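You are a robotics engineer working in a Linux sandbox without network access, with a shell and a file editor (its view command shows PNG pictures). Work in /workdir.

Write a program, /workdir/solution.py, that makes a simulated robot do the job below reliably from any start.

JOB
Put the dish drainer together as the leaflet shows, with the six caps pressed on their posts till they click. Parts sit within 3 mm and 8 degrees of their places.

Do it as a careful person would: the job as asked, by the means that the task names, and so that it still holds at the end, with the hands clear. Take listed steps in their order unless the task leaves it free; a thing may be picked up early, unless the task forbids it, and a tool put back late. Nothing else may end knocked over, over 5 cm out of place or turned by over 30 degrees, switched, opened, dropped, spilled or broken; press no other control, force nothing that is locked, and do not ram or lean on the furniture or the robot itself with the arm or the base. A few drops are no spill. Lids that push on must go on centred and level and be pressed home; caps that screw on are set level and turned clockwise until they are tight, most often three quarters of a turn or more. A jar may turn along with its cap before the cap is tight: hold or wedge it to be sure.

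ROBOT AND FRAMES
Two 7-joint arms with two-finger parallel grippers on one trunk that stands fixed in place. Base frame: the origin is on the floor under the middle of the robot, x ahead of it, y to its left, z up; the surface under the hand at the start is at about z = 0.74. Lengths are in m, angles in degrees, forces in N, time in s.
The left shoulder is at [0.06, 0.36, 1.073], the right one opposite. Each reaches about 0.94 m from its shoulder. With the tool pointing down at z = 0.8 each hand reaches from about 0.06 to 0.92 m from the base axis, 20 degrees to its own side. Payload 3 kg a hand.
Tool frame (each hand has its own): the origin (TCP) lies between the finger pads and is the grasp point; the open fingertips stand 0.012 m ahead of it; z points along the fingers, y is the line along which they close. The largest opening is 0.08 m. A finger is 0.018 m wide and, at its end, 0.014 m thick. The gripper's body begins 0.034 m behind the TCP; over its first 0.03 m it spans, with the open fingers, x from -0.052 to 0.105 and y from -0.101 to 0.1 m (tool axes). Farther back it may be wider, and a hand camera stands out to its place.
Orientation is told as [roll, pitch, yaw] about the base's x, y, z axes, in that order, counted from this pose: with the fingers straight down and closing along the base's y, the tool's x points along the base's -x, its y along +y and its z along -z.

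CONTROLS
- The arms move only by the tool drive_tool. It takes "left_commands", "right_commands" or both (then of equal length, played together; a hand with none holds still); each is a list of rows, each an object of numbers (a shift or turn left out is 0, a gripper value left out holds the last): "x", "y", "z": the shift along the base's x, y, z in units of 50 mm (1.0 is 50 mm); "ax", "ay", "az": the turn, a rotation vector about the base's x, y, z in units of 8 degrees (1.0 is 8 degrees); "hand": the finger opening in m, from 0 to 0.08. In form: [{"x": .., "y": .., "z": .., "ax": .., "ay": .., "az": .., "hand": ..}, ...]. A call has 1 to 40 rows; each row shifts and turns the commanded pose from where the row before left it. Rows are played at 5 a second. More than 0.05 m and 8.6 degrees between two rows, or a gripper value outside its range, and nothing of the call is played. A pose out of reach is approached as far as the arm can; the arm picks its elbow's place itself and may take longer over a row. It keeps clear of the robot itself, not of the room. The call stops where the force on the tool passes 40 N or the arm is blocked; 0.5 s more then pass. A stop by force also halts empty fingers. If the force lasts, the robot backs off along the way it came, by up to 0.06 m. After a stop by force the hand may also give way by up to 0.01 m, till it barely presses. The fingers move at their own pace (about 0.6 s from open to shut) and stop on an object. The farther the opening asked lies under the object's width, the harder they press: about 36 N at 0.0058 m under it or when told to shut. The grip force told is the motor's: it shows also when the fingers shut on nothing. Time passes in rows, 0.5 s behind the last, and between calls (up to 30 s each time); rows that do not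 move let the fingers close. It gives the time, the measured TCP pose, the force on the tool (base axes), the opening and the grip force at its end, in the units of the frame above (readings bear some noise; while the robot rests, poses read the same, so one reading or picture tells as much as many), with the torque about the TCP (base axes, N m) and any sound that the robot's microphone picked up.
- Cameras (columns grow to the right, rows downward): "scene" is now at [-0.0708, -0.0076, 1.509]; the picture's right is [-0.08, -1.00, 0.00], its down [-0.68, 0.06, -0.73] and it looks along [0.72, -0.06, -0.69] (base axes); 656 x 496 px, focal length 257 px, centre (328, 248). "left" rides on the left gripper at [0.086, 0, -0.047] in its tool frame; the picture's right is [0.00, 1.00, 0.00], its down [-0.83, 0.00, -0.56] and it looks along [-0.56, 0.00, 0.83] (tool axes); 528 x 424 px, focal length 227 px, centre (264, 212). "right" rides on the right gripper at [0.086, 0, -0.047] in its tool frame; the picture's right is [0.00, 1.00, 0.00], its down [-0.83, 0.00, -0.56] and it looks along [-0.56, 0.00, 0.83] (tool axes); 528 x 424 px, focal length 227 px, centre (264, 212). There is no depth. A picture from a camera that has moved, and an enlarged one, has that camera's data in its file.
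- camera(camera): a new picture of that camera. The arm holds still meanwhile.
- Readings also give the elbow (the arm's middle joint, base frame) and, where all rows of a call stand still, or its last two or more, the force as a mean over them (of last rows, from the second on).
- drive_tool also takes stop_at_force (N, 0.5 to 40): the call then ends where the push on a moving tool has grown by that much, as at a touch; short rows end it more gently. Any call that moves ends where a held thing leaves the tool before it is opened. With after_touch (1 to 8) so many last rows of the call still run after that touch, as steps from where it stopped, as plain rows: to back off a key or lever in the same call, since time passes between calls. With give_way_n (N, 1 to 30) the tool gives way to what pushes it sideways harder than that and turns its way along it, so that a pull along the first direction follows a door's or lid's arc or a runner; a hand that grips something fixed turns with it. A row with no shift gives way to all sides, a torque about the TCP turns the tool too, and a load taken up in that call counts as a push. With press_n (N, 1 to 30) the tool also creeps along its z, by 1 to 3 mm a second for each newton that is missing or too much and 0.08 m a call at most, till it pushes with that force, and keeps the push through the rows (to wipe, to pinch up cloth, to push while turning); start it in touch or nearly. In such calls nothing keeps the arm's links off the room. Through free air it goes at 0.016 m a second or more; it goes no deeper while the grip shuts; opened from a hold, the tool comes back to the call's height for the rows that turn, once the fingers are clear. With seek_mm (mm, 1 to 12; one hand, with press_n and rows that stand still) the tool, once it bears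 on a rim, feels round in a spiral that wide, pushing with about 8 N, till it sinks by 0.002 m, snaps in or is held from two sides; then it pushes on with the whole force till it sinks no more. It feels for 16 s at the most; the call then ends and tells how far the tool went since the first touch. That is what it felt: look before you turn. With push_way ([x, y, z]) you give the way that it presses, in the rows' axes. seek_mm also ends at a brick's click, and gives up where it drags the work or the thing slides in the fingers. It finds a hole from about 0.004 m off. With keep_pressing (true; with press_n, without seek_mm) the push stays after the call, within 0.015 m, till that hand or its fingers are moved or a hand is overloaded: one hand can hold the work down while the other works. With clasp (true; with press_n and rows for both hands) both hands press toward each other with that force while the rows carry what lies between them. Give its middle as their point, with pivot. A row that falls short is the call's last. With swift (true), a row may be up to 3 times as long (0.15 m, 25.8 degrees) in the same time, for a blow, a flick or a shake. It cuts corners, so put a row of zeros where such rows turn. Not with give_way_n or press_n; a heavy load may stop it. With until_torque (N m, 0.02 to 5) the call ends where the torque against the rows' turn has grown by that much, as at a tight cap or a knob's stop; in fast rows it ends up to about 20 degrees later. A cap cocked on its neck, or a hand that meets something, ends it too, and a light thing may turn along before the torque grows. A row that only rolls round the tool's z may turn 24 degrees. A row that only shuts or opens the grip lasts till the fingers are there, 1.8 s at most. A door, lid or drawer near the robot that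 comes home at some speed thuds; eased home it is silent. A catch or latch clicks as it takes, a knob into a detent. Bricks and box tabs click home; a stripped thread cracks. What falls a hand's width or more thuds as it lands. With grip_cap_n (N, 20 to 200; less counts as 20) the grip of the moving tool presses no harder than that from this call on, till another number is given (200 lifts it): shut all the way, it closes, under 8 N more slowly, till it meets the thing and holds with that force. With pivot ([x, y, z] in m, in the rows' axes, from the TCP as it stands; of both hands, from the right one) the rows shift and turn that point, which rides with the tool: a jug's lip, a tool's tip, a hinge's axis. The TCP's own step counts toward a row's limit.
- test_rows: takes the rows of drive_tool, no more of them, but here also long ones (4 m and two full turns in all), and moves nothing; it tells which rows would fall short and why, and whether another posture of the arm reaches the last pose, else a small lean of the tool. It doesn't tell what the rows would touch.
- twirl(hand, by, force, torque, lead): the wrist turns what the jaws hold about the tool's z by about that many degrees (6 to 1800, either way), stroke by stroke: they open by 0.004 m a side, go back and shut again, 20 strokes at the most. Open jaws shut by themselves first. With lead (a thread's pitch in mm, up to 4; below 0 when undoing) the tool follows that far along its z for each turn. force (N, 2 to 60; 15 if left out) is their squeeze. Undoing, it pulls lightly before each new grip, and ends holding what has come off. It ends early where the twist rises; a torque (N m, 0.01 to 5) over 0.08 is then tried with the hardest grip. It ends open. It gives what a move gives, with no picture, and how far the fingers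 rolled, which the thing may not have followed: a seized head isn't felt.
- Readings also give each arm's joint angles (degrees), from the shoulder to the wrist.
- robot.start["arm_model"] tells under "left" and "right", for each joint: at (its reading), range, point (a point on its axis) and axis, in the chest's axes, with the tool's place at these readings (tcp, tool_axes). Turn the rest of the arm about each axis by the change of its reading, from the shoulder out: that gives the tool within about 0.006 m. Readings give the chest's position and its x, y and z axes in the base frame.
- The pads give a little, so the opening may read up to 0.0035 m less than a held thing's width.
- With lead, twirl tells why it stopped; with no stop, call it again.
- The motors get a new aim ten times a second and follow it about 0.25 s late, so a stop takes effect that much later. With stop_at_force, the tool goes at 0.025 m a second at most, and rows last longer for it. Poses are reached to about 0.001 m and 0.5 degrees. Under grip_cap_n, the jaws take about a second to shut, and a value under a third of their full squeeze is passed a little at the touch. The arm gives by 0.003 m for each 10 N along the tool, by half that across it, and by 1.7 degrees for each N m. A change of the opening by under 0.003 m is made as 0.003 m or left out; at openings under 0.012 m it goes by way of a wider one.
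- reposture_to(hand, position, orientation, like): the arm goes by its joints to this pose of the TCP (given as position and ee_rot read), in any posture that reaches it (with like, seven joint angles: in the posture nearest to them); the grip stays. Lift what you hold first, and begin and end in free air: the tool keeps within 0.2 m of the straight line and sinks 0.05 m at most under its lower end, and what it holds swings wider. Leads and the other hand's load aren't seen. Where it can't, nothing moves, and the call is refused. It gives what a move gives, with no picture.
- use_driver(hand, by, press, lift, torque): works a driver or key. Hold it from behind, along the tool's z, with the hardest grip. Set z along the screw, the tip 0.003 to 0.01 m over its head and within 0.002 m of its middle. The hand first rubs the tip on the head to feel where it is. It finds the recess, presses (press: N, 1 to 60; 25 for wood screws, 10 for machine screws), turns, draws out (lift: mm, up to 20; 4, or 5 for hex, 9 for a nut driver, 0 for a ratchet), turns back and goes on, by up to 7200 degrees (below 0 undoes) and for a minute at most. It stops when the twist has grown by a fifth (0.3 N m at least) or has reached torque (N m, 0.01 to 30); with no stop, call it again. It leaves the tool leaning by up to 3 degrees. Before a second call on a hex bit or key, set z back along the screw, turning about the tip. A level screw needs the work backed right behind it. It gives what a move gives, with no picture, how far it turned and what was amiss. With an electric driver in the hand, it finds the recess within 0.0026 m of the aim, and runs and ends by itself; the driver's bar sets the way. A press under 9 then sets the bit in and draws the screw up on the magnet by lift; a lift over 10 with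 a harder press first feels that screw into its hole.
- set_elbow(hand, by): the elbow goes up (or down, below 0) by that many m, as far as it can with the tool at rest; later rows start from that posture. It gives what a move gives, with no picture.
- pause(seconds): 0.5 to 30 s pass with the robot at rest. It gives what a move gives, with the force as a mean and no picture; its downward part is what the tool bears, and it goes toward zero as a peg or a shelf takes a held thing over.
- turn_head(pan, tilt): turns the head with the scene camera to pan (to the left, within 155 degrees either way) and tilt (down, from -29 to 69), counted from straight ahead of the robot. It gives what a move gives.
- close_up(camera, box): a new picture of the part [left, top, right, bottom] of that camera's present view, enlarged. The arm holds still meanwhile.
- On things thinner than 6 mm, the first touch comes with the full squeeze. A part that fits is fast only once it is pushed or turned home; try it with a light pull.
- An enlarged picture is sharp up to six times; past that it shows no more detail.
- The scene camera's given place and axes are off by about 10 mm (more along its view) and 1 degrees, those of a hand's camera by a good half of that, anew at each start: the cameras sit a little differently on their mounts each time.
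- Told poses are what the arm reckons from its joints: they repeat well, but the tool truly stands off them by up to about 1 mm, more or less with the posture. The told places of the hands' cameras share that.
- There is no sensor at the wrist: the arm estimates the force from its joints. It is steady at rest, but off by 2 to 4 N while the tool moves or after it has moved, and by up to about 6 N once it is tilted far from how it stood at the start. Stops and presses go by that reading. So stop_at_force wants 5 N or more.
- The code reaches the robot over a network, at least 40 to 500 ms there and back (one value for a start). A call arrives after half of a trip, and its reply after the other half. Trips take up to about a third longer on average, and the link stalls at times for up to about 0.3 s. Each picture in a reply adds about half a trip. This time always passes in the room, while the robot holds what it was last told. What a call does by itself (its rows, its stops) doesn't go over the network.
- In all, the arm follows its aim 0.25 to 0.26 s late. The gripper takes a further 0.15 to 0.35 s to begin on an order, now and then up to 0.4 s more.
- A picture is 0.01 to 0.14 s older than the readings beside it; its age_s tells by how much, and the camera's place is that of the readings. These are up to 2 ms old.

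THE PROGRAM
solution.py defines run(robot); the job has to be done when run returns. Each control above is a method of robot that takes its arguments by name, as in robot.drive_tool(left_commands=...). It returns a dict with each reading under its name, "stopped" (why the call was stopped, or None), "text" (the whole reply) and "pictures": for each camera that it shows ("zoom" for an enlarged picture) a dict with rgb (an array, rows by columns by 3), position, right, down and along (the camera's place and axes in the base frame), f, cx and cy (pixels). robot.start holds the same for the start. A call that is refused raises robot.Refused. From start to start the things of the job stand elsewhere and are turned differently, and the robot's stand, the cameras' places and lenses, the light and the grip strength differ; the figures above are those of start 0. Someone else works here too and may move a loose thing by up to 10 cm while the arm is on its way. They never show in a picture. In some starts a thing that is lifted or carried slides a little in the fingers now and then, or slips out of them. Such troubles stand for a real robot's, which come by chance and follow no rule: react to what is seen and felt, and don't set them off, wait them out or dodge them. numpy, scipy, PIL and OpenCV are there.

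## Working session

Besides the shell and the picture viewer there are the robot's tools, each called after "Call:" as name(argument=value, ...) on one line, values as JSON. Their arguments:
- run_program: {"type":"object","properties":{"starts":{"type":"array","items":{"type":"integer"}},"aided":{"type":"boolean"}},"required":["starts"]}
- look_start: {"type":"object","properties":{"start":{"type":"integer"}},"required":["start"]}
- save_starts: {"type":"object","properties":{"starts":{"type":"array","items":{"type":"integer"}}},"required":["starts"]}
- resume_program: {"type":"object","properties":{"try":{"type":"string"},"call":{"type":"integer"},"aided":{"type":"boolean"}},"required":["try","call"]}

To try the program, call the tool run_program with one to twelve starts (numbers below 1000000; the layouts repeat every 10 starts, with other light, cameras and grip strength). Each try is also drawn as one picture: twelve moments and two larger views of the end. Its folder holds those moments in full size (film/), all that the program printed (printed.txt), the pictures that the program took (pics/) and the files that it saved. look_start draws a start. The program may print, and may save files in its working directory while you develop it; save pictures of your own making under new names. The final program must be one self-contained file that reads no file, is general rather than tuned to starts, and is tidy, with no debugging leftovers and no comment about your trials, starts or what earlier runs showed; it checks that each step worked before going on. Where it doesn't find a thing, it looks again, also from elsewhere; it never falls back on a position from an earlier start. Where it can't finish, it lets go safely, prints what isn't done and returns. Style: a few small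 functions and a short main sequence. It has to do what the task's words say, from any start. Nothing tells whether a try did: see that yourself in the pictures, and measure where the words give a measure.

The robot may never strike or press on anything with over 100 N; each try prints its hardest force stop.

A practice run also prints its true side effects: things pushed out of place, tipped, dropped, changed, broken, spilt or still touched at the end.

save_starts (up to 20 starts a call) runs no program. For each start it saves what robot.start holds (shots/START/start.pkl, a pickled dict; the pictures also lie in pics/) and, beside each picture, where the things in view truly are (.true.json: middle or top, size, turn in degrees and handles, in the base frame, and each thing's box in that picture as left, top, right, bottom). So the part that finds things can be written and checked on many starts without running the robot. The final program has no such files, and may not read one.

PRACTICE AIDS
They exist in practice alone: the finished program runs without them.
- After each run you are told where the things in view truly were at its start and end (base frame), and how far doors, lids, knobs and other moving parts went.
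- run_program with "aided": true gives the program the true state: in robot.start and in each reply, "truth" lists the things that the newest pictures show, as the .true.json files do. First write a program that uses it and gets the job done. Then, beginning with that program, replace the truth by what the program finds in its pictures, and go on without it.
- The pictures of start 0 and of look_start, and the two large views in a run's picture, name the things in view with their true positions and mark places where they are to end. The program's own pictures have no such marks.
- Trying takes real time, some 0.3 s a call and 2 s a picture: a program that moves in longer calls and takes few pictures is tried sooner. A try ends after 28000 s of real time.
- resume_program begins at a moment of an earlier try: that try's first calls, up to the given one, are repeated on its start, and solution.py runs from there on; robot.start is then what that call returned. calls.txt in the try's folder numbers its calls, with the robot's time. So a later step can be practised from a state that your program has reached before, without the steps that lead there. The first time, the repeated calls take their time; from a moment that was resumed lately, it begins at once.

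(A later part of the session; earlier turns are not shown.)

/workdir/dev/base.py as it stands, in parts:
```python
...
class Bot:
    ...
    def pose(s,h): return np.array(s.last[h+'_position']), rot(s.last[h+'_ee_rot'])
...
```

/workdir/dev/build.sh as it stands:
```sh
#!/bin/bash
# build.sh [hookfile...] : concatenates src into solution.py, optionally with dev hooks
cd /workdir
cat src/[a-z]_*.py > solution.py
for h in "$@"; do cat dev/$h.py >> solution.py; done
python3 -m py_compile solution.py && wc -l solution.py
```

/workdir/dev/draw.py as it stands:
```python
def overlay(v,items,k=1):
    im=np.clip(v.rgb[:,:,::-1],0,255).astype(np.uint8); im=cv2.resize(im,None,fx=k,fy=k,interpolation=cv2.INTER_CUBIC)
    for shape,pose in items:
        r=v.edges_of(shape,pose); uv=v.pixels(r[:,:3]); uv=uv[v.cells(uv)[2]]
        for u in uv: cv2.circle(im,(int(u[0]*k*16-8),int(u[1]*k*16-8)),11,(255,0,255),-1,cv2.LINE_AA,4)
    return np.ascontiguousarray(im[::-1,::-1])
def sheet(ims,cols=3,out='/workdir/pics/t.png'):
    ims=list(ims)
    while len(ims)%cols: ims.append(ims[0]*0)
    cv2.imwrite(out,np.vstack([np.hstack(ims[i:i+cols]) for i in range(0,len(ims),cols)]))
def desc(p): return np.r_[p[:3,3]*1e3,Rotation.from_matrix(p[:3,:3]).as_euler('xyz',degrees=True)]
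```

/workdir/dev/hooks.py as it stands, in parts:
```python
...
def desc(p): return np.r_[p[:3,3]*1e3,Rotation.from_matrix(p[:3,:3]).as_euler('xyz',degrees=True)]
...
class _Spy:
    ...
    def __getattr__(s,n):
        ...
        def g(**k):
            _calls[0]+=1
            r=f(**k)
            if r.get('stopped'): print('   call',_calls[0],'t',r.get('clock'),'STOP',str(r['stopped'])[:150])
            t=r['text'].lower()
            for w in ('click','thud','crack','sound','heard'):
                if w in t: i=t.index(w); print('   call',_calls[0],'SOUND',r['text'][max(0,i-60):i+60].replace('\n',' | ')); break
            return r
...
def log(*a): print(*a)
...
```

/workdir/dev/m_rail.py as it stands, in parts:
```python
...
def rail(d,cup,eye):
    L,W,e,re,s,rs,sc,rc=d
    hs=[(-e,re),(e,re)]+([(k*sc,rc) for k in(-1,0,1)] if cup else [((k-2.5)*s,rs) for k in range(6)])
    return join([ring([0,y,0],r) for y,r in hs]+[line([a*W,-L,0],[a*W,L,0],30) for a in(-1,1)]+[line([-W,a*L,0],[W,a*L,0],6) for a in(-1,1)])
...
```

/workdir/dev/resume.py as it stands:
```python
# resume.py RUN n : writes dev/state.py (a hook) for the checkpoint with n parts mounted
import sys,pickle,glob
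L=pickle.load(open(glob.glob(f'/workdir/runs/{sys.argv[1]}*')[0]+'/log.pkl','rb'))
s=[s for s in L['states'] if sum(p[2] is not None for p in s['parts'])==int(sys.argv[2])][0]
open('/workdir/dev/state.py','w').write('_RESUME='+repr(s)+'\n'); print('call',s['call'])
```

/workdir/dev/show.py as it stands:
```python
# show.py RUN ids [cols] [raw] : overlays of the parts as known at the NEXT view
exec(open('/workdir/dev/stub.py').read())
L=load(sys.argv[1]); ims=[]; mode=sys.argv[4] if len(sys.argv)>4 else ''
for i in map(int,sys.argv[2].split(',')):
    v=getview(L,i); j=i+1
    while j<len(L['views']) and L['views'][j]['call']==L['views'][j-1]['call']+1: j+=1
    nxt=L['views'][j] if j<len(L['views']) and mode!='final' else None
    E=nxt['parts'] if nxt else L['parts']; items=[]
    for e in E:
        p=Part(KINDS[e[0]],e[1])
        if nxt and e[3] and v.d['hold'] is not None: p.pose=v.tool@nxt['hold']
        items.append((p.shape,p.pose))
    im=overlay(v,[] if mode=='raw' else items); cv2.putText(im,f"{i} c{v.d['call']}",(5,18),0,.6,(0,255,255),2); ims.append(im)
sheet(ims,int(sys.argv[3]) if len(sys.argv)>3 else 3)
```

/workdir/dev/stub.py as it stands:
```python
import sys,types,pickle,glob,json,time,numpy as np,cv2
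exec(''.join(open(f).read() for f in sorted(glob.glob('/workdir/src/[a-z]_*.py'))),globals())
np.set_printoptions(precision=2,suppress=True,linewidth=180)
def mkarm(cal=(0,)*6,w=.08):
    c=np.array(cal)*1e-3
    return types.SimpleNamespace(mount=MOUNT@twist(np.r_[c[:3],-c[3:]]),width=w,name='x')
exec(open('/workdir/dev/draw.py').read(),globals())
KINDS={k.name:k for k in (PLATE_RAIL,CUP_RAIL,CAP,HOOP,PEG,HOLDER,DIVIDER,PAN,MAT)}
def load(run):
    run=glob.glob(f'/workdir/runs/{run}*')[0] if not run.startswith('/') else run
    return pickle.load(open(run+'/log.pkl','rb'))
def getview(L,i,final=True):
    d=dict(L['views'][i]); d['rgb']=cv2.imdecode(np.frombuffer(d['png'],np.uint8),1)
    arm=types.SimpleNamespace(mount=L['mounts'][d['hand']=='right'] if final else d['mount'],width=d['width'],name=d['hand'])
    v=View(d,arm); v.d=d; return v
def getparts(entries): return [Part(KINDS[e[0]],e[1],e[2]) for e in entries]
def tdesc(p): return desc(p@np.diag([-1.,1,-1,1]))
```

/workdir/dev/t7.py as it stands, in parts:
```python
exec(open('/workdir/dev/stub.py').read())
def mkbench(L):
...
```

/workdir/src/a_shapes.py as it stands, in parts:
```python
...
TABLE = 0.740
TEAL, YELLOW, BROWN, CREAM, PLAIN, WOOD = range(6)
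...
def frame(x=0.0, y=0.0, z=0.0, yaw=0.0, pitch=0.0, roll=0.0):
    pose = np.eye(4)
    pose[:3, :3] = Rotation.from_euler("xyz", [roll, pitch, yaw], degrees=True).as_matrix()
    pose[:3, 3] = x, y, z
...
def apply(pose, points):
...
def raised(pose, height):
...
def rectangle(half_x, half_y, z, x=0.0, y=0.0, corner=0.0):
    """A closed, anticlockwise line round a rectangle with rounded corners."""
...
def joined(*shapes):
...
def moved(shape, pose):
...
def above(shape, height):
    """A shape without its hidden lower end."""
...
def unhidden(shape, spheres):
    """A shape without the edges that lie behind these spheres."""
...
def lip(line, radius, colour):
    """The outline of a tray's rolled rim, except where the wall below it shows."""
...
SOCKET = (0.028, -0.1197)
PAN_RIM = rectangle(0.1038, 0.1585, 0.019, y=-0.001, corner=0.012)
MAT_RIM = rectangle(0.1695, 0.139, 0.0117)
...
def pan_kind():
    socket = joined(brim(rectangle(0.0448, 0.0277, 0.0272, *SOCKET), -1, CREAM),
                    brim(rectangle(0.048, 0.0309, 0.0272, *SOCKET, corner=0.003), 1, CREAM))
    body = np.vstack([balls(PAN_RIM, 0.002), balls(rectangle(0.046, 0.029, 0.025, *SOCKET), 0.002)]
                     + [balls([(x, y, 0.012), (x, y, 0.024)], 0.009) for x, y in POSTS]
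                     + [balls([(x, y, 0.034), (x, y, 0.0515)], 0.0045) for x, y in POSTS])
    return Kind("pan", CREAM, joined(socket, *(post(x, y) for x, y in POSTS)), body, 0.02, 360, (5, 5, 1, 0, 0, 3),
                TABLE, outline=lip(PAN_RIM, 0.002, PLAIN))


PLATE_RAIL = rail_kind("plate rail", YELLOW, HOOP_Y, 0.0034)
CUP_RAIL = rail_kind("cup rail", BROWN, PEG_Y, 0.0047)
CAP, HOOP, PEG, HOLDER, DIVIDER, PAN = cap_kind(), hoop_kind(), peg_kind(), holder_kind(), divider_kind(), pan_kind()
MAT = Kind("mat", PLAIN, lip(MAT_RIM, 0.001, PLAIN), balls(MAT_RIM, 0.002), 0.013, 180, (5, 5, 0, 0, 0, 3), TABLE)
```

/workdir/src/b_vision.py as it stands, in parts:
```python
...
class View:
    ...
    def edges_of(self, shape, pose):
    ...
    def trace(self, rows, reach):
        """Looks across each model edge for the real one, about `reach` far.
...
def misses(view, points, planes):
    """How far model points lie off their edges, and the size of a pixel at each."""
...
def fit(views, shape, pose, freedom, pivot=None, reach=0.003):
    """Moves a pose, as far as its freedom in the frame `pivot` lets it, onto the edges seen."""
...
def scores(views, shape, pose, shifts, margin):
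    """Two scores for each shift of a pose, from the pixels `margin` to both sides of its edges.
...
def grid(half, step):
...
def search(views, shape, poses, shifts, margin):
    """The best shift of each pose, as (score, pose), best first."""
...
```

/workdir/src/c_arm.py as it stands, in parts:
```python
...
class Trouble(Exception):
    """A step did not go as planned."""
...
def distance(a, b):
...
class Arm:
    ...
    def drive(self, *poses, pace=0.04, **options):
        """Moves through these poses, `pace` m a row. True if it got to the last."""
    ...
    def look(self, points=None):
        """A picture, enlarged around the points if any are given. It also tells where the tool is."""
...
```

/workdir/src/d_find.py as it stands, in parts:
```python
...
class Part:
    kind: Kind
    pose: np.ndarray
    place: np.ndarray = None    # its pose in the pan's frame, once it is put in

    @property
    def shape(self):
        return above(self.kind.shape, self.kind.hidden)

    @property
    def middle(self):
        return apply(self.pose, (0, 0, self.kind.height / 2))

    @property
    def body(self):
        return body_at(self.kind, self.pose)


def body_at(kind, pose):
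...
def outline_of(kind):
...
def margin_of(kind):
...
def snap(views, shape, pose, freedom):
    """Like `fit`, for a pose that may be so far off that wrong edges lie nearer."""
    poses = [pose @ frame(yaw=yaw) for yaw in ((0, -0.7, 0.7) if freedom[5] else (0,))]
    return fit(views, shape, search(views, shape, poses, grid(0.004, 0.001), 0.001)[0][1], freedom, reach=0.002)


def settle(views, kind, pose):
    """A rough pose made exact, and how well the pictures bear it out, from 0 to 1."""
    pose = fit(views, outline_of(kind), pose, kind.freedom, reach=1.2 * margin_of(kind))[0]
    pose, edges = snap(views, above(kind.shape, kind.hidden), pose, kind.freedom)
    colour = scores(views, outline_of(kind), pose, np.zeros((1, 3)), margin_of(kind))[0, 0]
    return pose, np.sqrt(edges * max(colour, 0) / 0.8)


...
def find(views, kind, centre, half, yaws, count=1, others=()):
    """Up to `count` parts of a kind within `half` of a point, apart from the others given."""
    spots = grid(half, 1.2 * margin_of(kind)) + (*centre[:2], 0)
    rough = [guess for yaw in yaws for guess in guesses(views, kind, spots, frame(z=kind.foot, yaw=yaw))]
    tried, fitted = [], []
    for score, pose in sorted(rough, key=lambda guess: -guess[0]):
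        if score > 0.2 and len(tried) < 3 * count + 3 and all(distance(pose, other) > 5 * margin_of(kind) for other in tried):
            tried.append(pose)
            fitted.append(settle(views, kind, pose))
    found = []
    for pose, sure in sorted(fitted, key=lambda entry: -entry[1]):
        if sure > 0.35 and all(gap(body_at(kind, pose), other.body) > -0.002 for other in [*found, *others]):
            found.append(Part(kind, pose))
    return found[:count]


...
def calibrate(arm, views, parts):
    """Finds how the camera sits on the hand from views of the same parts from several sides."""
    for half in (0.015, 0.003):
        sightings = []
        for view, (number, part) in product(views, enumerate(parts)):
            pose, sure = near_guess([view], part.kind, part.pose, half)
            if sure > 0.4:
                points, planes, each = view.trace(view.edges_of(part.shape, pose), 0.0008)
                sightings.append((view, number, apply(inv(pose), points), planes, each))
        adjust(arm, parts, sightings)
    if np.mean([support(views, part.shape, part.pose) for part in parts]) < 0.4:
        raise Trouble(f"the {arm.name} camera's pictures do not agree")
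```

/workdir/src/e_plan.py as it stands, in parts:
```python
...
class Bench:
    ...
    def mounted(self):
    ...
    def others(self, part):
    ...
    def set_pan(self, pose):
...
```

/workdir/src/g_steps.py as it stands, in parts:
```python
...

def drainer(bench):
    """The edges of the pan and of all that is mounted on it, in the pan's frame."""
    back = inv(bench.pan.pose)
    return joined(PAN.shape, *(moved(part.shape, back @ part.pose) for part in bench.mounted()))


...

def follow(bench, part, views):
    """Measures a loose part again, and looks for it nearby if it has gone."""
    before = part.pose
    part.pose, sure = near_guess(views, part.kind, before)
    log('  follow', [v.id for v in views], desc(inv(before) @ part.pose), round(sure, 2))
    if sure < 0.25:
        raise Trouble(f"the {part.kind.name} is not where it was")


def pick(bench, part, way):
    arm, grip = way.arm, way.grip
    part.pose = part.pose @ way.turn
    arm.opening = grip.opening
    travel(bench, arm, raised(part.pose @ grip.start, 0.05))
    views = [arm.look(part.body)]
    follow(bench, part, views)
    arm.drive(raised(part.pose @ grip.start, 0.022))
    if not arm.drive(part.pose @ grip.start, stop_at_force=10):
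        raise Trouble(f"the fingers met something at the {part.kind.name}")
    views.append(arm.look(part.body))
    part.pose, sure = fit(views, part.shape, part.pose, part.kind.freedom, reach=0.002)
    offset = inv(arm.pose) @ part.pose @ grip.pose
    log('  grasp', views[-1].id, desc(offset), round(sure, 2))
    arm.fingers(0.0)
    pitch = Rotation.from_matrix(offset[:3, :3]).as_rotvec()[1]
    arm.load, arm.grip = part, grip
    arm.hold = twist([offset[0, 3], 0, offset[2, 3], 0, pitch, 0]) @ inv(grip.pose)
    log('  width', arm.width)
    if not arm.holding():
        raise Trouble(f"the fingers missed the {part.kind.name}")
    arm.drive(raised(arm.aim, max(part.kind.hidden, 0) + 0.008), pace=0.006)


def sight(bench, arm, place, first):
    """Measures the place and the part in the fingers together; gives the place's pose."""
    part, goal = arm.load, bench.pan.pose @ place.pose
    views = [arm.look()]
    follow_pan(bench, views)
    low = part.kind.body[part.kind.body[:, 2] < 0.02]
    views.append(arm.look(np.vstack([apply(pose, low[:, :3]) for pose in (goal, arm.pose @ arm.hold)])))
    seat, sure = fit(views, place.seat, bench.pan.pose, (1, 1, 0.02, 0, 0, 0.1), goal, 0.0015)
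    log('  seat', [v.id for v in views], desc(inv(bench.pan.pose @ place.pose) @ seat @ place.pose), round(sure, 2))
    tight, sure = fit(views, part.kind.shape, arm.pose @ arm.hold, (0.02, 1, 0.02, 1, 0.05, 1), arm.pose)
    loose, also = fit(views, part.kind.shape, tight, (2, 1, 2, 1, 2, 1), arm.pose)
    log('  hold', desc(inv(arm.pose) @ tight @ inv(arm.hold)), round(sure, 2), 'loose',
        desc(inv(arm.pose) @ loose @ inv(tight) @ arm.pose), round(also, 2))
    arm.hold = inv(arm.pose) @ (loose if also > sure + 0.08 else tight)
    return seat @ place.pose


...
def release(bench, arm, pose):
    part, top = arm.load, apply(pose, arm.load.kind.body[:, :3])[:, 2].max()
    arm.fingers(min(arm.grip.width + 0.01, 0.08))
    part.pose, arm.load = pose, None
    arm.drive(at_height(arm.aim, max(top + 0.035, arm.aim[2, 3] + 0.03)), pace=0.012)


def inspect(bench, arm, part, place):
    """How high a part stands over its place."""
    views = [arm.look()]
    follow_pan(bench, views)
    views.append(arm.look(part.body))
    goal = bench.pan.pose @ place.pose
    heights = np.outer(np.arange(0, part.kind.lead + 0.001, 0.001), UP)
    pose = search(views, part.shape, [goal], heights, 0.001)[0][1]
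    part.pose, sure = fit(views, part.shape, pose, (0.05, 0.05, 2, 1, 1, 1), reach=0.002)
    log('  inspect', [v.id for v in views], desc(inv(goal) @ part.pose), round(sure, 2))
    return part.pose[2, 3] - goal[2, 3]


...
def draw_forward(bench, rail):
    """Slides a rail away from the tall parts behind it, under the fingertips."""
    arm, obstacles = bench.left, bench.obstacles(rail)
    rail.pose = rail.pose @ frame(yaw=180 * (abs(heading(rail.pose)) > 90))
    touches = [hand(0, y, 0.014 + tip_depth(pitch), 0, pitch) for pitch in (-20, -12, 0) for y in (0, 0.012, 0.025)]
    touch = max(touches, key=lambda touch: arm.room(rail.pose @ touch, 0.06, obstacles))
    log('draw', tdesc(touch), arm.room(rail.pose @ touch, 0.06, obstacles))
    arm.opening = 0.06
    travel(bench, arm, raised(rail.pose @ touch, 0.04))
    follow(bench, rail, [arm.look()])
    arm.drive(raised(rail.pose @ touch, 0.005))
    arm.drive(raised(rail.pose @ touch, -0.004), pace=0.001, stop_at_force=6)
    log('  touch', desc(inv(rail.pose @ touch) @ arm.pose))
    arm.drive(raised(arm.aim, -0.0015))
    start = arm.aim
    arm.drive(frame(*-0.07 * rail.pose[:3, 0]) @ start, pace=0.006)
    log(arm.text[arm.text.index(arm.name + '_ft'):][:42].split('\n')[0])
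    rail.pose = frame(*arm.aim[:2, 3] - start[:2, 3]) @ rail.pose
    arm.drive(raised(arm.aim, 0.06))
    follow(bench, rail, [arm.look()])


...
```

View /workdir/pics/t.png

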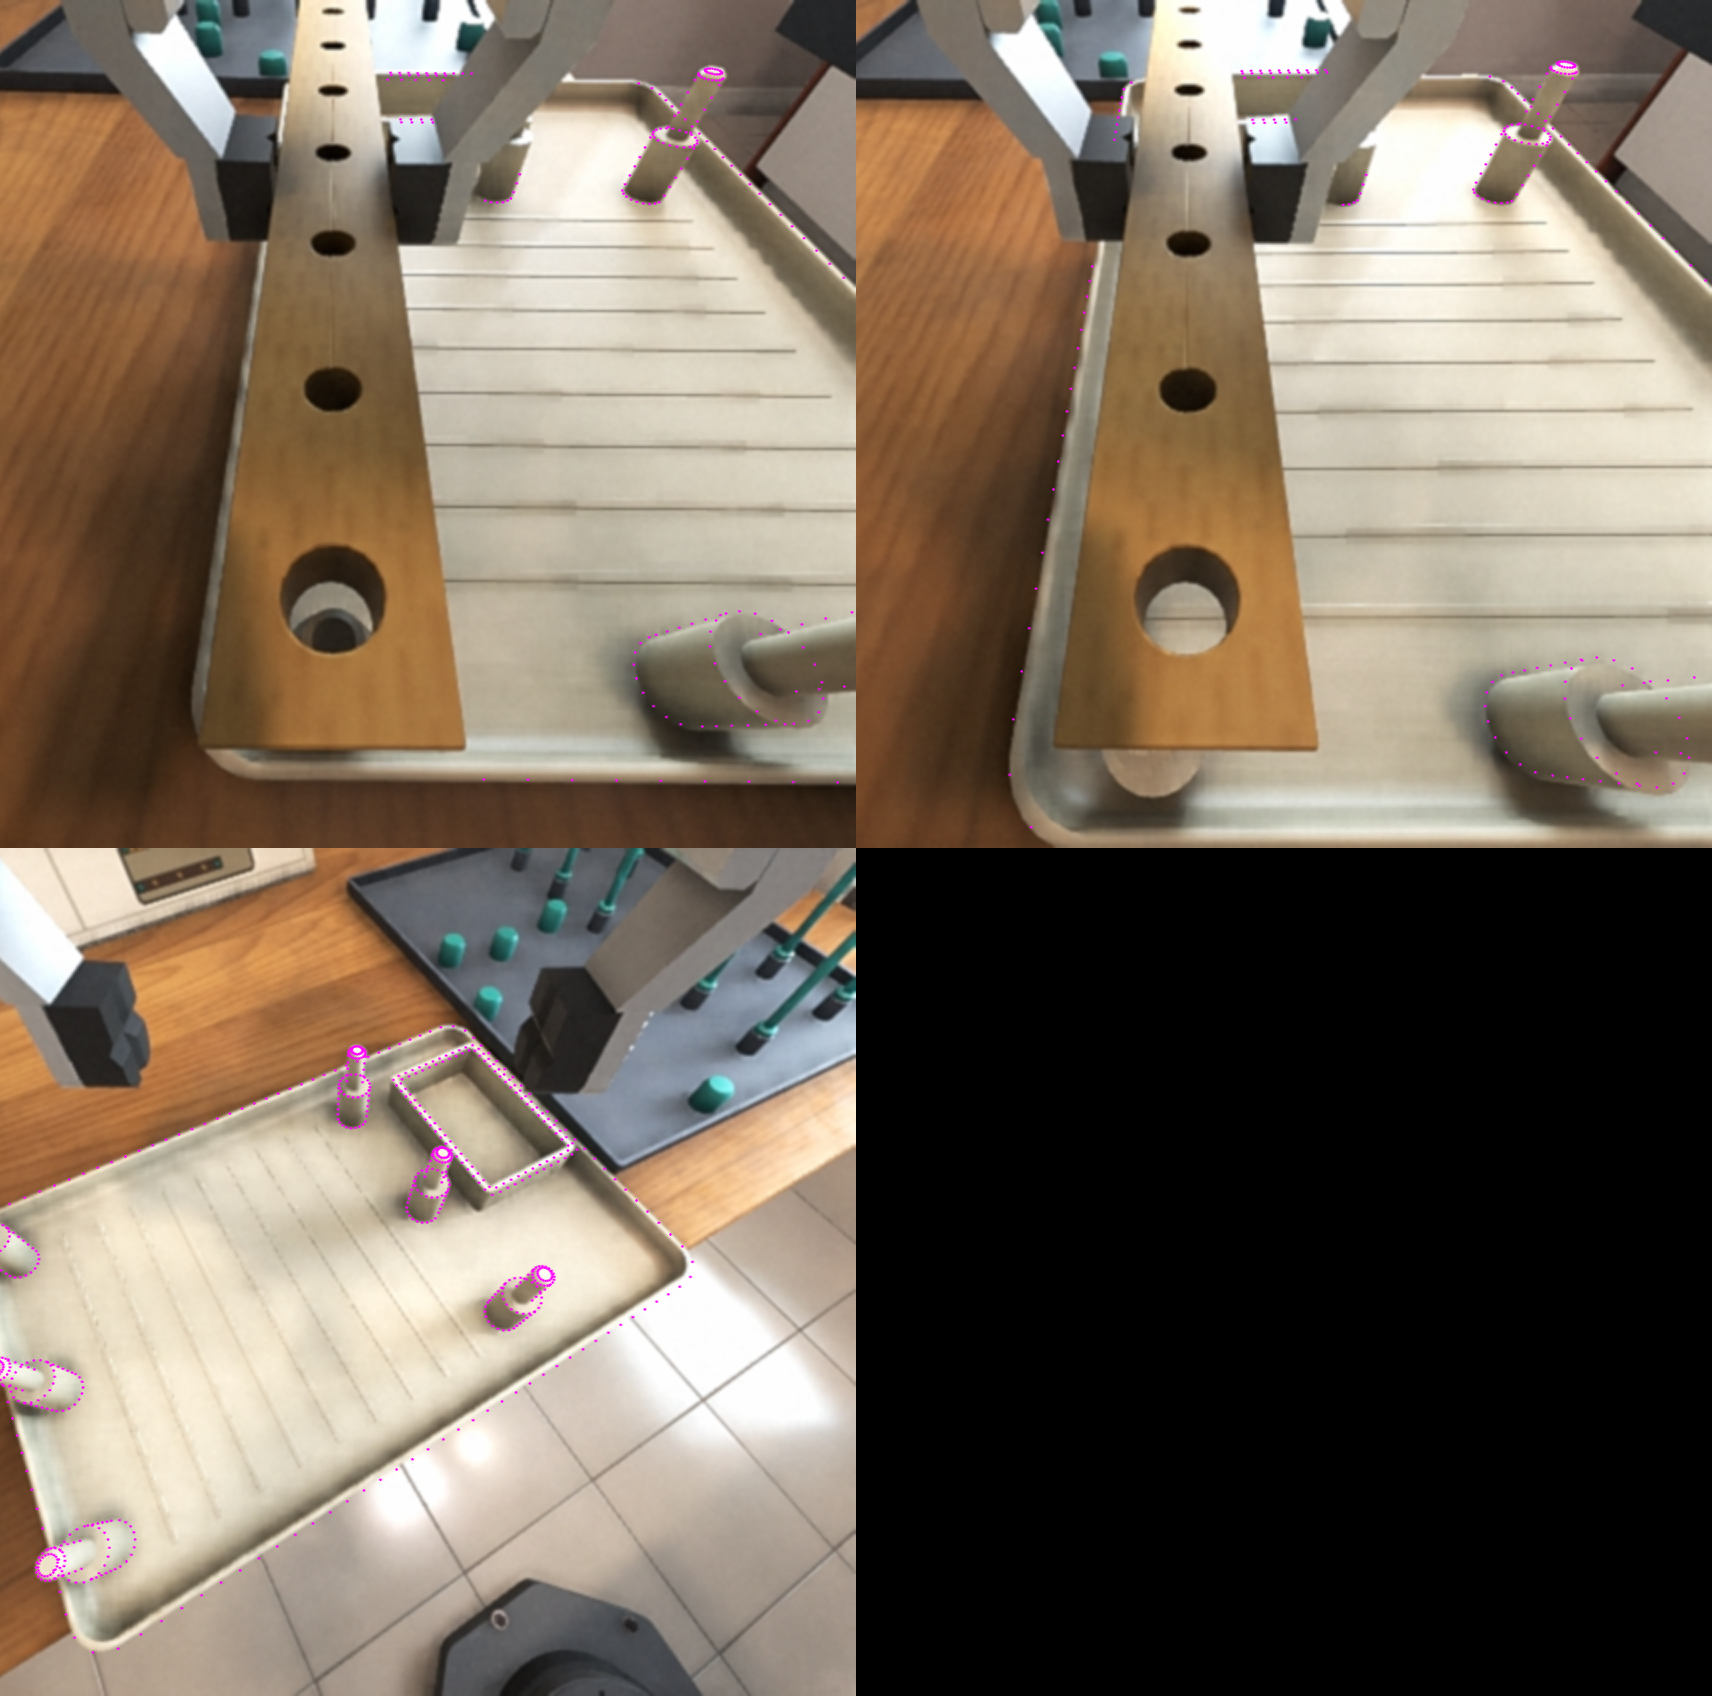

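```bash
cd /workdir; cat dev/dims.py; cat > dev/t9.py <<'EOF'
exec(open('/workdir/dev/stub.py').read())
from scipy.optimize import least_squares
data=[]
for r,ids in (('013',(20,21,22,24,26)),('011',(20,21,22))):
    L=load(r)
    for i in ids:
        v=getview(L,i); E=L['views'][min(i+1,len(L['views'])-1)]['parts'] if i not in(26,20) else (L['parts'] if i==26 else L['views'][22]['parts'])
        pan=[e[1] for e in E if e[0]=='pan']
        if not pan: continue
        q,s=fit([v],PAN.shape,pan[0],(2,2,.3,0,0,.5),reach=.002); print(r,i,desc(q),round(s,2))
        if s>.5: data.append((v,q))
L=load('014'); pan=[p for p in getparts(load('013')['parts']) if p.kind is PAN][0].pose@frame(0.0001,.0009)
for i in (4,12): data.append((getview(L,i),pan))
mk=lambda p: lip(rectangle(p[0],p[1],p[2],p[3],p[4],corner=.012),.002,CREAM)
p=np.array([.1025,.1585,.019,.001,-.001])
for reach in (.003,.002,.001,.001):
    obs=[]
    for v,q in data:
        rows=v.edges_of(mk(p),q); pts,pl,su=v.trace(rows,reach); loc=apply(inv(q),pts)
        obs.append((v,q,loc,pl,su))
    def res(d):
        out=[]
        for v,q,loc,pl,su in obs:
            l=loc.copy(); l[:,0]+=d[3]+d[0]*np.clip(l[:,0]/.09,-1,1); l[:,1]+=d[4]+d[1]*np.clip(l[:,1]/.145,-1,1); l[:,2]+=d[2]
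            m,px=misses(v,apply(q,l),pl); out.append(m*su*1e3)
        return np.concatenate(out)
    r=least_squares(res,np.zeros(5),loss='cauchy',f_scale=.4,x_scale=1e-3); p=p+r.x; print((p*1e3).round(1),np.median(abs(r.fun)))
EOF
python3 dev/t9.py
```

```text
def fitdims(views,make,x0,pose,reaches=(.004,.003,.002,.001,.0007,.0007)):
    x=np.array(x0,float)
    for reach in reaches:
        J=[];r=[];W=[]
        for v in views:
            rows=v.edges_of(make(x),pose); keep=v.cells(v.pixels(rows[:,:3]))[2]
            pts,planes,sure=v.trace(rows,reach); m,px=misses(v,pts,planes)
            cols=[]
            for k in range(len(x)):
                y=x.copy(); y[k]+=1e-6; rr=v.edges_of(make(y),pose)
                if len(rr)!=len(rows): cols=None;break
                cols.append((misses(v,rr[keep,:3],planes)[0]-m)/1e-6)
            if cols is None: continue
            J.append(np.array(cols).T); r.append(m); W.append(weights(m,px,sure,reach))
        J=np.vstack(J); r=np.concatenate(r); W=np.concatenate(W)
        x=x-np.linalg.solve((J.T*W)@J+1e3*np.eye(len(x)),(J.T*W)@r)
    print(x*1e3,support(views,make(x),pose)); return x
013 24 [793.94  86.27 742.42  -0.    -0.    -0.01] 0.66
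013 26 [637.44  86.59 742.11  -0.    -0.    -0.03] 0.77
011 20 [794.25  87.4  741.86  -0.    -0.    -0.03] 0.77
011 21 [794.33  86.75 742.07  -0.    -0.    -0.02] 0.79
011 22 [793.98  86.79 742.01  -0.    -0.     0.07] 0.63
[101.6 158.   19.9   1.3  -1.3] 0.22261989750399502
[101.6 158.   19.9   1.3  -1.3] 0.1837347749733334
[101.6 158.   19.9   1.3  -1.3] 0.17858978880333498
[101.6 158.   19.9   1.3  -1.3] 0.18117665665877067
```

```bash
cd /workdir; python3 - <<'EOF'
def sub(path,a,b,cnt=1):
    s=open(path).read(); assert a in s,(path,a); open(path,'w').write(s.replace(a,b,cnt))
A='src/a_shapes.py'
sub(A,"PAN_RIM = rectangle(0.1038, 0.1585, 0.019, y=-0.001, corner=0.012)","PAN_RIM = rectangle(0.1016, 0.158, 0.0199, 0.0013, -0.0013, corner=0.012)")
sub(A,"                TABLE, outline=lip(PAN_RIM, 0.002, PLAIN))","                TABLE + 0.001, outline=lip(PAN_RIM, 0.002, PLAIN))")
D='src/d_find.py'
sub(D,'''    return fit(views, shape, search(views, shape, poses, grid(0.004, 0.001), 0.001)[0][1], freedom, reach=0.002)
''','''    other = search(views, shape, poses, grid(0.004, 0.001), 0.001)[0][1]
    near, far = (fit(views, shape, start, freedom, reach=0.002) for start in (pose, other))
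    return far if far[1] > near[1] + 0.04 else near
''')
G='src/g_steps.py'
s=open(G).read()
i=s.index('def drainer(bench'); j=s.index('def follow(bench')
s=s[:i]+'''def in_sight(bench, part, shape):
    """A shape in a part's frame, without what the other parts near it hide."""
    spheres = [body_at(other.kind, inv(part.pose) @ other.pose) + (0, 0, 0, 0.003 * other.held) for other in bench.others(part)
               if other.kind is not PAN and distance(other.pose, part.pose) < 0.22]
    return unhidden(shape, np.vstack([np.zeros((0, 4)), *spheres]))


def drainer(bench):
    """The edges of the pan and of the rails on it, in the pan's frame."""
    pan = bench.pan
    rails = [rail for rail in bench.mounted() if rail.kind in RAILS]
    return joined(in_sight(bench, pan, joined(PAN.shape, PAN.outline)),
                  *(moved(in_sight(bench, rail, rail.shape), inv(pan.pose) @ rail.pose) for rail in rails))


def follow_pan(bench, views):
    """Measures the drainer again; it lies loose on the table."""
    pose, sure = snap(views, drainer(bench), bench.pan.pose, (2, 2, 0.3, 0, 0, 0.5))
    log('  pan', desc(inv(bench.pan.pose) @ pose), round(sure, 2))
    bench.set_pan(pose)


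'''+s[j:]
open(G,'w').write(s)
sub(D,'''    place: np.ndarray = None    # its pose in the pan's frame, once it is put in
''','''    place: np.ndarray = None    # its pose in the pan's frame, once it is put in
    held: bool = False
''')
sub(A,'''CAP, HOOP, PEG, HOLDER''','''RAILS = PLATE_RAIL, CUP_RAIL
CAP, HOOP, PEG, HOLDER''')
sub(G,'''    arm.load, arm.grip = part, grip
''','''    arm.load, arm.grip, part.held = part, grip, True
''')
sub(G,'''    views = [arm.look()]
    follow_pan(bench, views)
    low =''','''    views = [arm.look()]
    part.pose = arm.pose @ arm.hold
    follow_pan(bench, views)
    low =''')
sub(G,"seat, sure = fit(views, place.seat, bench.pan.pose, (1, 1, 0.02, 0, 0, 0.1), goal, 0.0015)",
 "seat, sure = fit(views, unhidden(place.seat, body_at(part.kind, inv(bench.pan.pose) @ part.pose) + (0, 0, 0, 0.003)),\n                     bench.pan.pose, (0.5, 0.5, 0.02, 0, 0, 0.1), goal, 0.0015)")
sub(G,"    part.pose, arm.load = pose, None\n","    part.pose, part.held, arm.load = pose, False, None\n")
sub(G,'''    part.pose, sure = fit(views, part.shape, pose, (0.05, 0.05, 2, 1, 1, 1), reach=0.002)
''','''    part.pose, sure = fit(views, in_sight(bench, part, part.shape), pose, (0.3, 0.3, 2, 1, 1, 1), reach=0.002)
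''')
sub('dev/hooks.py',"str(r['stopped'])[:150]","str(r['stopped'])[15:70]")
EOF
dev/build.sh hooks state
```

```text
1329 solution.py
```

Call:
resume_program(try="013_start15", call=61)

```text
start 15: the program ran to its end; ended at 180 s after 18 calls; force stops 0; side effects: none; picture: runs/015_start15/film.png
truly, at the start (base frame, m): plate rail middle [0.626, 0.426, 0.751], turned -93.0 degrees; plate rail middle [0.68, 0.423, 0.751], turned -93.0 degrees; cup rail middle [0.734, 0.42, 0.751], turned -93.0 degrees; plate hoop middle [0.635, -0.287, 0.791], turned -92.0 degrees; plate hoop middle [0.687, -0.289, 0.791], turned -92.0 degrees; plate hoop middle [0.739, -0.291, 0.791], turned -92.0 degrees; plate hoop middle [0.791, -0.293, 0.791], turned -92.0 degrees; plate hoop middle [0.843, -0.296, 0.791], turned -92.0 degrees; plate hoop middle [0.895, -0.298, 0.791], turned -92.0 degrees; cup peg middle [0.793, 0.417, 0.802], turned -93.0 degrees; cup peg middle [0.79, 0.367, 0.802], turned -93.0 degrees; cup peg middle [0.788, 0.317, 0.802], turned -93.0 degrees; cutlery holder middle [0.857, 0.504, 0.786], turned -125.0 degrees; cutlery divider middle [0.87, 0.358, 0.794], turned -93.0 degrees; post cap middle [0.616, -0.182, 0.752], turned -3.0 degrees; post cap middle [0.699, -0.147, 0.752], turned 59.0 degrees
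truly, at the end (base frame, m): plate rail middle [0.716, 0.127, 0.779], turned -90.0 degrees; plate rail middle [0.68, 0.423, 0.751], turned -93.0 degrees; cup rail middle [0.734, 0.42, 0.751], turned -93.0 degrees; plate hoop middle [0.635, -0.287, 0.791], turned -92.0 degrees; plate hoop middle [0.687, -0.289, 0.791], turned -92.0 degrees; plate hoop middle [0.739, -0.291, 0.791], turned -92.0 degrees; plate hoop middle [0.791, -0.293, 0.791], turned -92.0 degrees; plate hoop middle [0.843, -0.296, 0.791], turned -92.0 degrees; plate hoop middle [0.895, -0.298, 0.791], turned -92.0 degrees; cup peg middle [0.793, 0.417, 0.802], turned -93.0 degrees; cup peg middle [0.79, 0.367, 0.802], turned -93.0 degrees; cup peg middle [0.788, 0.317, 0.802], turned -93.0 degrees; cutlery holder middle [0.857, 0.504, 0.786], turned -125.0 degrees; cutlery divider middle [0.87, 0.358, 0.794], turned -93.0 degrees; post cap middle [0.616, -0.182, 0.752], turned -3.0 degrees; post cap middle [0.699, -0.147, 0.752], turned 59.0 degrees
plate rail left call 61 cost 5.9 [627.02 450.38 760.16   0.    -0.   -93.25]
  follow [0] [-0.04  0.24  0.3  -0.   -0.   -0.04] 0.4
  grasp 1 [ 0.25 -0.01 -0.02 -0.02  0.25 -0.02] 0.54
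  width 0.0216
  way 0.6 0.0 [715.48 150.28 788.55   0.    -0.25 -90.03]
  pan [ 0.7   1.12 -0.05  0.   -0.   -0.04] 0.8
  seat [2, 3] [-0.22 -0.13  0.   -0.   -0.   -0.01] 0.8
  hold [ 0.    0.46 -0.    0.08  0.    0.04] 0.42 loose [ 0.14  0.06 -0.37 -0.06  0.07  0.05] 0.43
  correct [-1.01  0.3   0.13  0.03  0.05  0.05]
  short -0.4 [-0.36  0.15]
  pan [-0.49 -0.24 -0.06 -0.   -0.    0.02] 0.79
  inspect [4, 5] [ 0.15  0.09 -0.04 -0.16  0.49 -0.08] 0.73
plate rail left call 77 cost 3.9 [681.66 460.32 761.67   0.   -10.   -93.23]
  follow [6] [ 0.22  0.95  0.16 -0.    0.   -0.  ] 0.21
Traceback (most recent call last):
  File "solution.py", line 1308, in run
    try: _run(_Spy(robot))
         ~~~~^^^^^^^^^^^^^
  File "solution.py", line 1266, in run
    mount(bench, place)
    ~~~~~^^^^^^^^^^^^^^
  File "solution.py", line 1217, in mount
    return move(bench, part, way, place)
  File "solution.py", line 1166, in move
    pick(bench, part, way)
    ~~~~^^^^^^^^^^^^^^^^^^
  File "solution.py", line 1081, in pick
    follow(bench, part, views)
    ~~~~~~^^^^^^^^^^^^^^^^^^^^
  File "solution.py", line 1072, in follow
    raise Trouble(f"the {part.kind.name} is not where it was")
<run_path>.Trouble: the plate rail is not where it was

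calls 79 views 7 real 47
```

```bash
cd /workdir; python3 dev/show.py 015 3,5,6 3
```

```text
(no output)
```

View /workdir/pics/t.png

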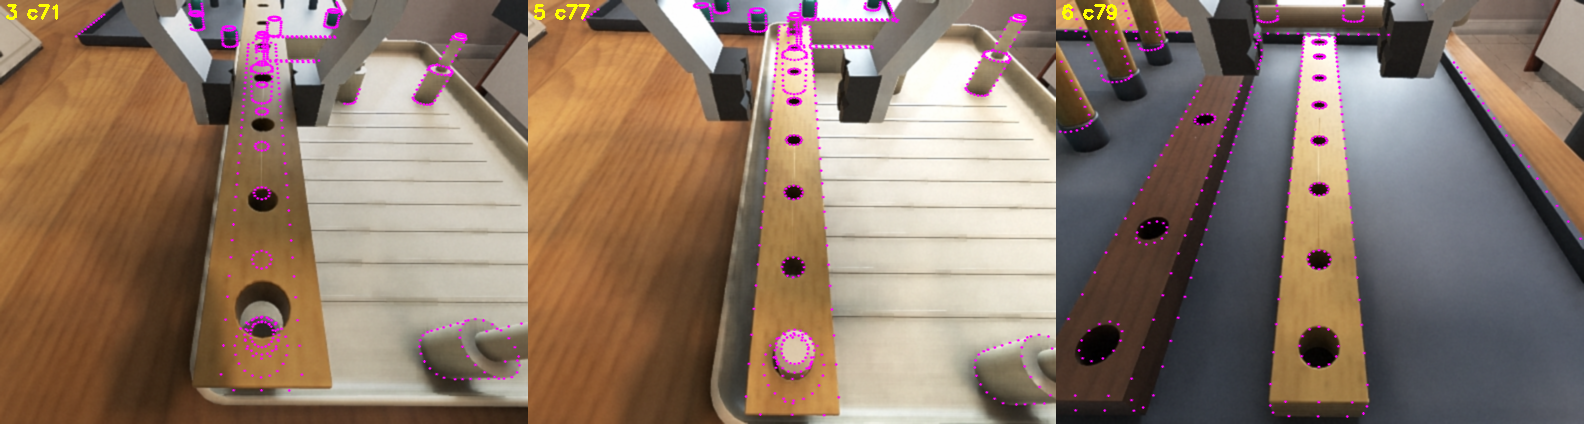

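```bash
cd /workdir; python3 - <<'EOF'
def sub(path,a,b,cnt=1):
    s=open(path).read(); assert a in s,(path,a); open(path,'w').write(s.replace(a,b,cnt))
D='src/d_find.py'
sub(D,'''    pose, edges = snap(views, above(kind.shape, kind.hidden), pose, kind.freedom)
    colour = scores(views, outline_of(kind), pose, np.zeros((1, 3)), margin_of(kind))[0, 0]
    return pose, np.sqrt(edges * max(colour, 0) / 0.8)
''','''    return snap(views, above(kind.shape, kind.hidden), pose, kind.freedom)
''')
sub(D,'''            fitted.append(settle(views, kind, pose))
''','''            pose, edges = settle(views, kind, pose)
            colour = scores(views, outline_of(kind), pose, np.zeros((1, 3)), margin_of(kind))[0, 0]
            fitted.append((pose, np.sqrt(edges * max(colour, 0) / 0.8)))
''')
sub(D,"            if sure > 0.4:\n                points","            if sure > 0.5:\n                points")
sub('src/g_steps.py',"    if sure < 0.25:\n        raise Trouble(f\"the {part.kind.name} is not where","    if sure < 0.35:\n        raise Trouble(f\"the {part.kind.name} is not where")
EOF
python3 dev/resume.py 015 1; dev/build.sh hooks state; head -3 runs/015*/calls.txt; tail -3 runs/015*/calls.txt
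```

```text
call 77
1329 solution.py
1 2.0 s drive_tool
2 4.1 s drive_tool
3 6.5 s drive_tool
77 177.0 s close_up
78 180.3 s drive_tool
79 180.3 s close_up
```

Call:
resume_program(try="015_start15", call=77)

```text
start 15: the program ran to its end; ended at 211 s after 24 calls; force stops 0; side effects: none; picture: runs/016_start15/film.png
truly, at the start (base frame, m): plate rail middle [0.626, 0.426, 0.751], turned -93.0 degrees; plate rail middle [0.68, 0.423, 0.751], turned -93.0 degrees; cup rail middle [0.734, 0.42, 0.751], turned -93.0 degrees; plate hoop middle [0.635, -0.287, 0.791], turned -92.0 degrees; plate hoop middle [0.687, -0.289, 0.791], turned -92.0 degrees; plate hoop middle [0.739, -0.291, 0.791], turned -92.0 degrees; plate hoop middle [0.791, -0.293, 0.791], turned -92.0 degrees; plate hoop middle [0.843, -0.296, 0.791], turned -92.0 degrees; plate hoop middle [0.895, -0.298, 0.791], turned -92.0 degrees; cup peg middle [0.793, 0.417, 0.802], turned -93.0 degrees; cup peg middle [0.79, 0.367, 0.802], turned -93.0 degrees; cup peg middle [0.788, 0.317, 0.802], turned -93.0 degrees; cutlery holder middle [0.857, 0.504, 0.786], turned -125.0 degrees; cutlery divider middle [0.87, 0.358, 0.794], turned -93.0 degrees; post cap middle [0.616, -0.182, 0.752], turned -3.0 degrees; post cap middle [0.699, -0.147, 0.752], turned 59.0 degrees
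truly, at the end (base frame, m): plate rail middle [0.716, 0.127, 0.779], turned -90.0 degrees; plate rail middle [0.638, 0.127, 0.779], turned -90.0 degrees; cup rail middle [0.695, 0.423, 0.751], turned -93.0 degrees; plate hoop middle [0.635, -0.287, 0.791], turned -92.0 degrees; plate hoop middle [0.687, -0.289, 0.791], turned -92.0 degrees; plate hoop middle [0.739, -0.291, 0.791], turned -92.0 degrees; plate hoop middle [0.791, -0.293, 0.791], turned -92.0 degrees; plate hoop middle [0.843, -0.296, 0.791], turned -92.0 degrees; plate hoop middle [0.895, -0.298, 0.791], turned -92.0 degrees; cup peg middle [0.793, 0.417, 0.802], turned -93.0 degrees; cup peg middle [0.79, 0.367, 0.802], turned -93.0 degrees; cup peg middle [0.788, 0.317, 0.802], turned -93.0 degrees; cutlery holder middle [0.857, 0.504, 0.786], turned -125.0 degrees; cutlery divider middle [0.87, 0.358, 0.794], turned -93.0 degrees; post cap middle [0.616, -0.182, 0.752], turned -3.0 degrees; post cap middle [0.699, -0.147, 0.752], turned 59.0 degrees
plate rail left call 77 cost 3.9 [681.66 460.32 761.67   0.   -10.   -93.23]
  follow [0] [-0.16  0.68  0.01 -0.    0.   -0.04] 0.56
  grasp 1 [ 0.3  -0.32  0.16 -0.16 -0.05  0.06] 0.45
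  width 0.0216
  way 1.5 0.0 [637.74 164.19 790.05   0.    -9.95 -90.06]
  pan [ 0.31 -0.15  0.09 -0.   -0.    0.06] 0.83
  seat [2, 3] [-0.1   0.   -0.   -0.   -0.   -0.01] 0.61
  hold [-0.    0.32 -0.    0.06 -0.    0.3 ] 0.32 loose [-0.31  0.02 -0.06  0.11 -0.03 -0.01] 0.32
  correct [-0.17  0.33  0.19 -0.07  0.03  0.25]
  short -0.6 [-0.32 -0.15]
  pan [-0.36  0.17  0.02 -0.   -0.    0.02] 0.7
  inspect [4, 5] [-0.   -0.29  0.03 -0.05  0.03 -0.2 ] 0.41
draw [  0.    25.    28.35   0.   -20.     0.  ] 0.017845010556352937
  follow [6] [-0.61  0.85 -0.1   0.   -0.   -0.04] 0.86
   call 97 t 205.5 STOP 10 (left hand): the force on the tool changed by as muc
  touch [ 0.1  -0.05  0.35 -0.12  0.2  -0.34]
left_ft_force: [1.5, -0.7, -0.9]
  follow [7] [12.6  -7.81 -0.51 -0.    0.   -1.87] 0.1
Traceback (most recent call last):
  File "solution.py", line 1308, in run
    try: _run(_Spy(robot))
         ~~~~^^^^^^^^^^^^^
  File "solution.py", line 1266, in run
    mount(bench, place)
    ~~~~~^^^^^^^^^^^^^^
  File "solution.py", line 1219, in mount
    draw_forward(bench, parts[0])
    ~~~~~~~~~~~~^^^^^^^^^^^^^^^^^
  File "solution.py", line 1199, in draw_forward
    follow(bench, rail, [arm.look()])
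    ~~~~~~^^^^^^^^^^^^^^^^^^^^^^^^^^^
  File "solution.py", line 1072, in follow
    raise Trouble(f"the {part.kind.name} is not where it was")
<run_path>.Trouble: the cup rail is not where it was

calls 101 views 8 real 62
```

```bash
cd /workdir; python3 - <<'EOF'
def sub(path,a,b,cnt=1):
    s=open(path).read(); assert a in s,(path,a); open(path,'w').write(s.replace(a,b,cnt))
G='src/g_steps.py'
sub(G,'''    arm.drive(raised(rail.pose @ touch, -0.004), pace=0.001, stop_at_force=6)
    log('  touch', desc(inv(rail.pose @ touch) @ arm.pose))
    arm.drive(raised(arm.aim, -0.0015))
    start = arm.aim
    arm.drive(frame(*-0.07 * rail.pose[:3, 0]) @ start, pace=0.006)
    log(arm.text[arm.text.index(arm.name + '_ft'):][:42].split('\\n')[0])
    rail.pose = frame(*arm.aim[:2, 3] - start[:2, 3]) @ rail.pose
    arm.drive(raised(arm.aim, 0.06))
''','''    arm.drive(raised(rail.pose @ touch, -0.002), pace=0.002)
    log('  touch', desc(inv(rail.pose @ touch) @ arm.pose), arm.text[arm.text.index(arm.name + '_ft'):][:42].split('\\n')[0])
    rail.pose = rail.pose @ frame(-0.07)
    arm.drive(raised(rail.pose @ touch, -0.002), pace=0.006, press_n=8, push_way=[0, 0, -1])
    log('  touch', desc(inv(rail.pose @ touch) @ arm.pose), arm.text[arm.text.index(arm.name + '_ft'):][:42].split('\\n')[0])
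    log(arm.text[:600])
    arm.drive(raised(arm.aim, 0.06))
''')
EOF
python3 dev/resume.py 016 2; dev/build.sh hooks state
```

```text
call 93
1328 solution.py
```

Call:
resume_program(try="016_start15", call=93)

```text
start 15: the program ran to its end; ended at 378 s after 122 calls; force stops 0; side effects: drainer cap0 is still touched; picture: runs/017_start15/film.png
truly, at the start (base frame, m): plate rail middle [0.626, 0.426, 0.751], turned -93.0 degrees; plate rail middle [0.68, 0.423, 0.751], turned -93.0 degrees; cup rail middle [0.734, 0.42, 0.751], turned -93.0 degrees; plate hoop middle [0.635, -0.287, 0.791], turned -92.0 degrees; plate hoop middle [0.687, -0.289, 0.791], turned -92.0 degrees; plate hoop middle [0.739, -0.291, 0.791], turned -92.0 degrees; plate hoop middle [0.791, -0.293, 0.791], turned -92.0 degrees; plate hoop middle [0.843, -0.296, 0.791], turned -92.0 degrees; plate hoop middle [0.895, -0.298, 0.791], turned -92.0 degrees; cup peg middle [0.793, 0.417, 0.802], turned -93.0 degrees; cup peg middle [0.79, 0.367, 0.802], turned -93.0 degrees; cup peg middle [0.788, 0.317, 0.802], turned -93.0 degrees; cutlery holder middle [0.857, 0.504, 0.786], turned -125.0 degrees; cutlery divider middle [0.87, 0.358, 0.794], turned -93.0 degrees; post cap middle [0.616, -0.182, 0.752], turned -3.0 degrees; post cap middle [0.699, -0.147, 0.752], turned 59.0 degrees
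truly, at the end (base frame, m): plate rail middle [0.719, 0.142, 0.779], turned -87.0 degrees; plate rail middle [0.641, 0.137, 0.779], turned -87.0 degrees; cup rail middle [0.569, 0.133, 0.779], turned -87.0 degrees; plate hoop middle [0.6, -0.151, 0.808], turned -106.0 degrees; plate hoop middle [0.65, -0.166, 0.808], turned -106.0 degrees; plate hoop middle [0.7, -0.181, 0.808], turned -106.0 degrees; plate hoop middle [0.75, -0.195, 0.808], turned -106.0 degrees; plate hoop middle [0.8, -0.21, 0.808], turned -106.0 degrees; plate hoop middle [0.849, -0.224, 0.808], turned -106.0 degrees; cup peg middle [0.793, 0.417, 0.802], turned -93.0 degrees; cup peg middle [0.79, 0.367, 0.802], turned -93.0 degrees; cup peg middle [0.788, 0.317, 0.802], turned -93.0 degrees; cutlery holder middle [0.857, 0.504, 0.786], turned -125.0 degrees; cutlery divider middle [0.87, 0.358, 0.794], turned -93.0 degrees; post cap middle [0.637, 0.231, 0.806], turned 5.0 degrees; post cap middle [0.713, 0.245, 0.794], turned 2.0 degrees
 correct [ 1.1  -0.46  0.31 -0.1   0.01  0.02]
   call 189 t 354.0 STOP 7 (left hand): the force on the tool changed by as much
  short 6.9 [-0.81 -0.61]
  pan [ 0.3   0.38 -0.01 -0.   -0.    0.08] 0.14
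  seat [26, 27] [ 0.3   0.24 -0.   -0.    0.   -0.  ] 0.25
  hold [-0.   -0.1  -0.   -0.03 -0.   -0.01] 0.17 loose [-0.58  0.69 -0.71 -0.05  0.25 -0.  ] 0.18
  correct [-0.53 -0.34 -0.1   0.17 -0.01  0.04]
   call 194 t 358.6 STOP 6 (left hand): the force on the tool changed by as much
  short 8.0 [-0.2  -0.77]
  pan [ 0.66 -0.18  0.01 -0.    0.    0.46] 0.15
  seat [28, 29] [ 0.58 -0.34  0.    0.    0.    0.  ] 0.23
  hold [-0.   -0.01 -0.   -0.02 -0.   -0.01] 0.14 loose [-0.52  0.65 -0.7  -0.02  0.09 -0.  ] 0.17
  correct [ 1.38 -0.5  -0.03 -0.16  0.01  0.46]
   call 199 t 363.1 STOP 6 (left hand): the force on the tool changed by as much
  short 8.1 [-0.64  0.01]
  pan [-3.75  5.86 -0.02  0.    0.    0.39] 0.23
  seat [30, 31] [ 0.07 -0.18  0.    0.    0.    0.  ] 0.5
  hold [-0.   -0.03 -0.   -0.01 -0.   -0.01] 0.12 loose [-0.42  0.06 -0.42 -0.09  0.07 -0.  ] 0.16
  correct [-5.95  7.5   0.01 -0.15  0.02  0.36]
   call 204 t 367.8 STOP 7 (left hand): the force on the tool changed by as much
  short 6.6 [0.7  0.25]
  pan [6.18 4.15 0.58 0.   0.   2.39] 0.5
  seat [32, 33] [-0.1   0.13 -0.   -0.   -0.    0.  ] 0.55
  hold [-0.    0.05  0.    0.06 -0.   -0.  ] 0.15 loose [-0.11  0.    0.12  0.03 -0.31 -0.  ] 0.15
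  correct [-5.22 -1.71  0.57 -0.07  0.02  2.27]
   call 209 t 372.1 STOP 5 (left hand): the force on the tool changed by as much
  short 11.7 [ 0.1  -1.14]
  pan [ 0.14 -0.54  0.3   0.   -0.    0.  ] 0.5
  seat [34, 35] [-0.11  0.68 -0.   -0.   -0.    0.  ] 0.62
  hold [ 0.   -0.29  0.   -0.08 -0.    0.01] 0.16 loose [ 0.41 -0.    0.65  0.13  0.23  0.  ] 0.15
  correct [ 2.46 -0.86  0.22  0.13  0.04  0.1 ]
   call 214 t 376.6 STOP 6 (left hand): the force on the tool changed by as much
  short 9.1 [-0.2   0.03]
Traceback (most recent call last):
  File "solution.py", line 1307, in run
    try: _run(_Spy(robot))
         ~~~~^^^^^^^^^^^^^
  File "solution.py", line 1265, in run
    mount(bench, place)
    ~~~~~^^^^^^^^^^^^^^
  File "solution.py", line 1216, in mount
    return move(bench, part, way, place)
  File "solution.py", line 1167, in move
    tool = insert(bench, arm, place)
  File "solution.py", line 1140, in insert
    raise Trouble(f"the {kind.name} does not go in")
<run_path>.Trouble: the cap does not go in

calls 215 views 36 real 408
```

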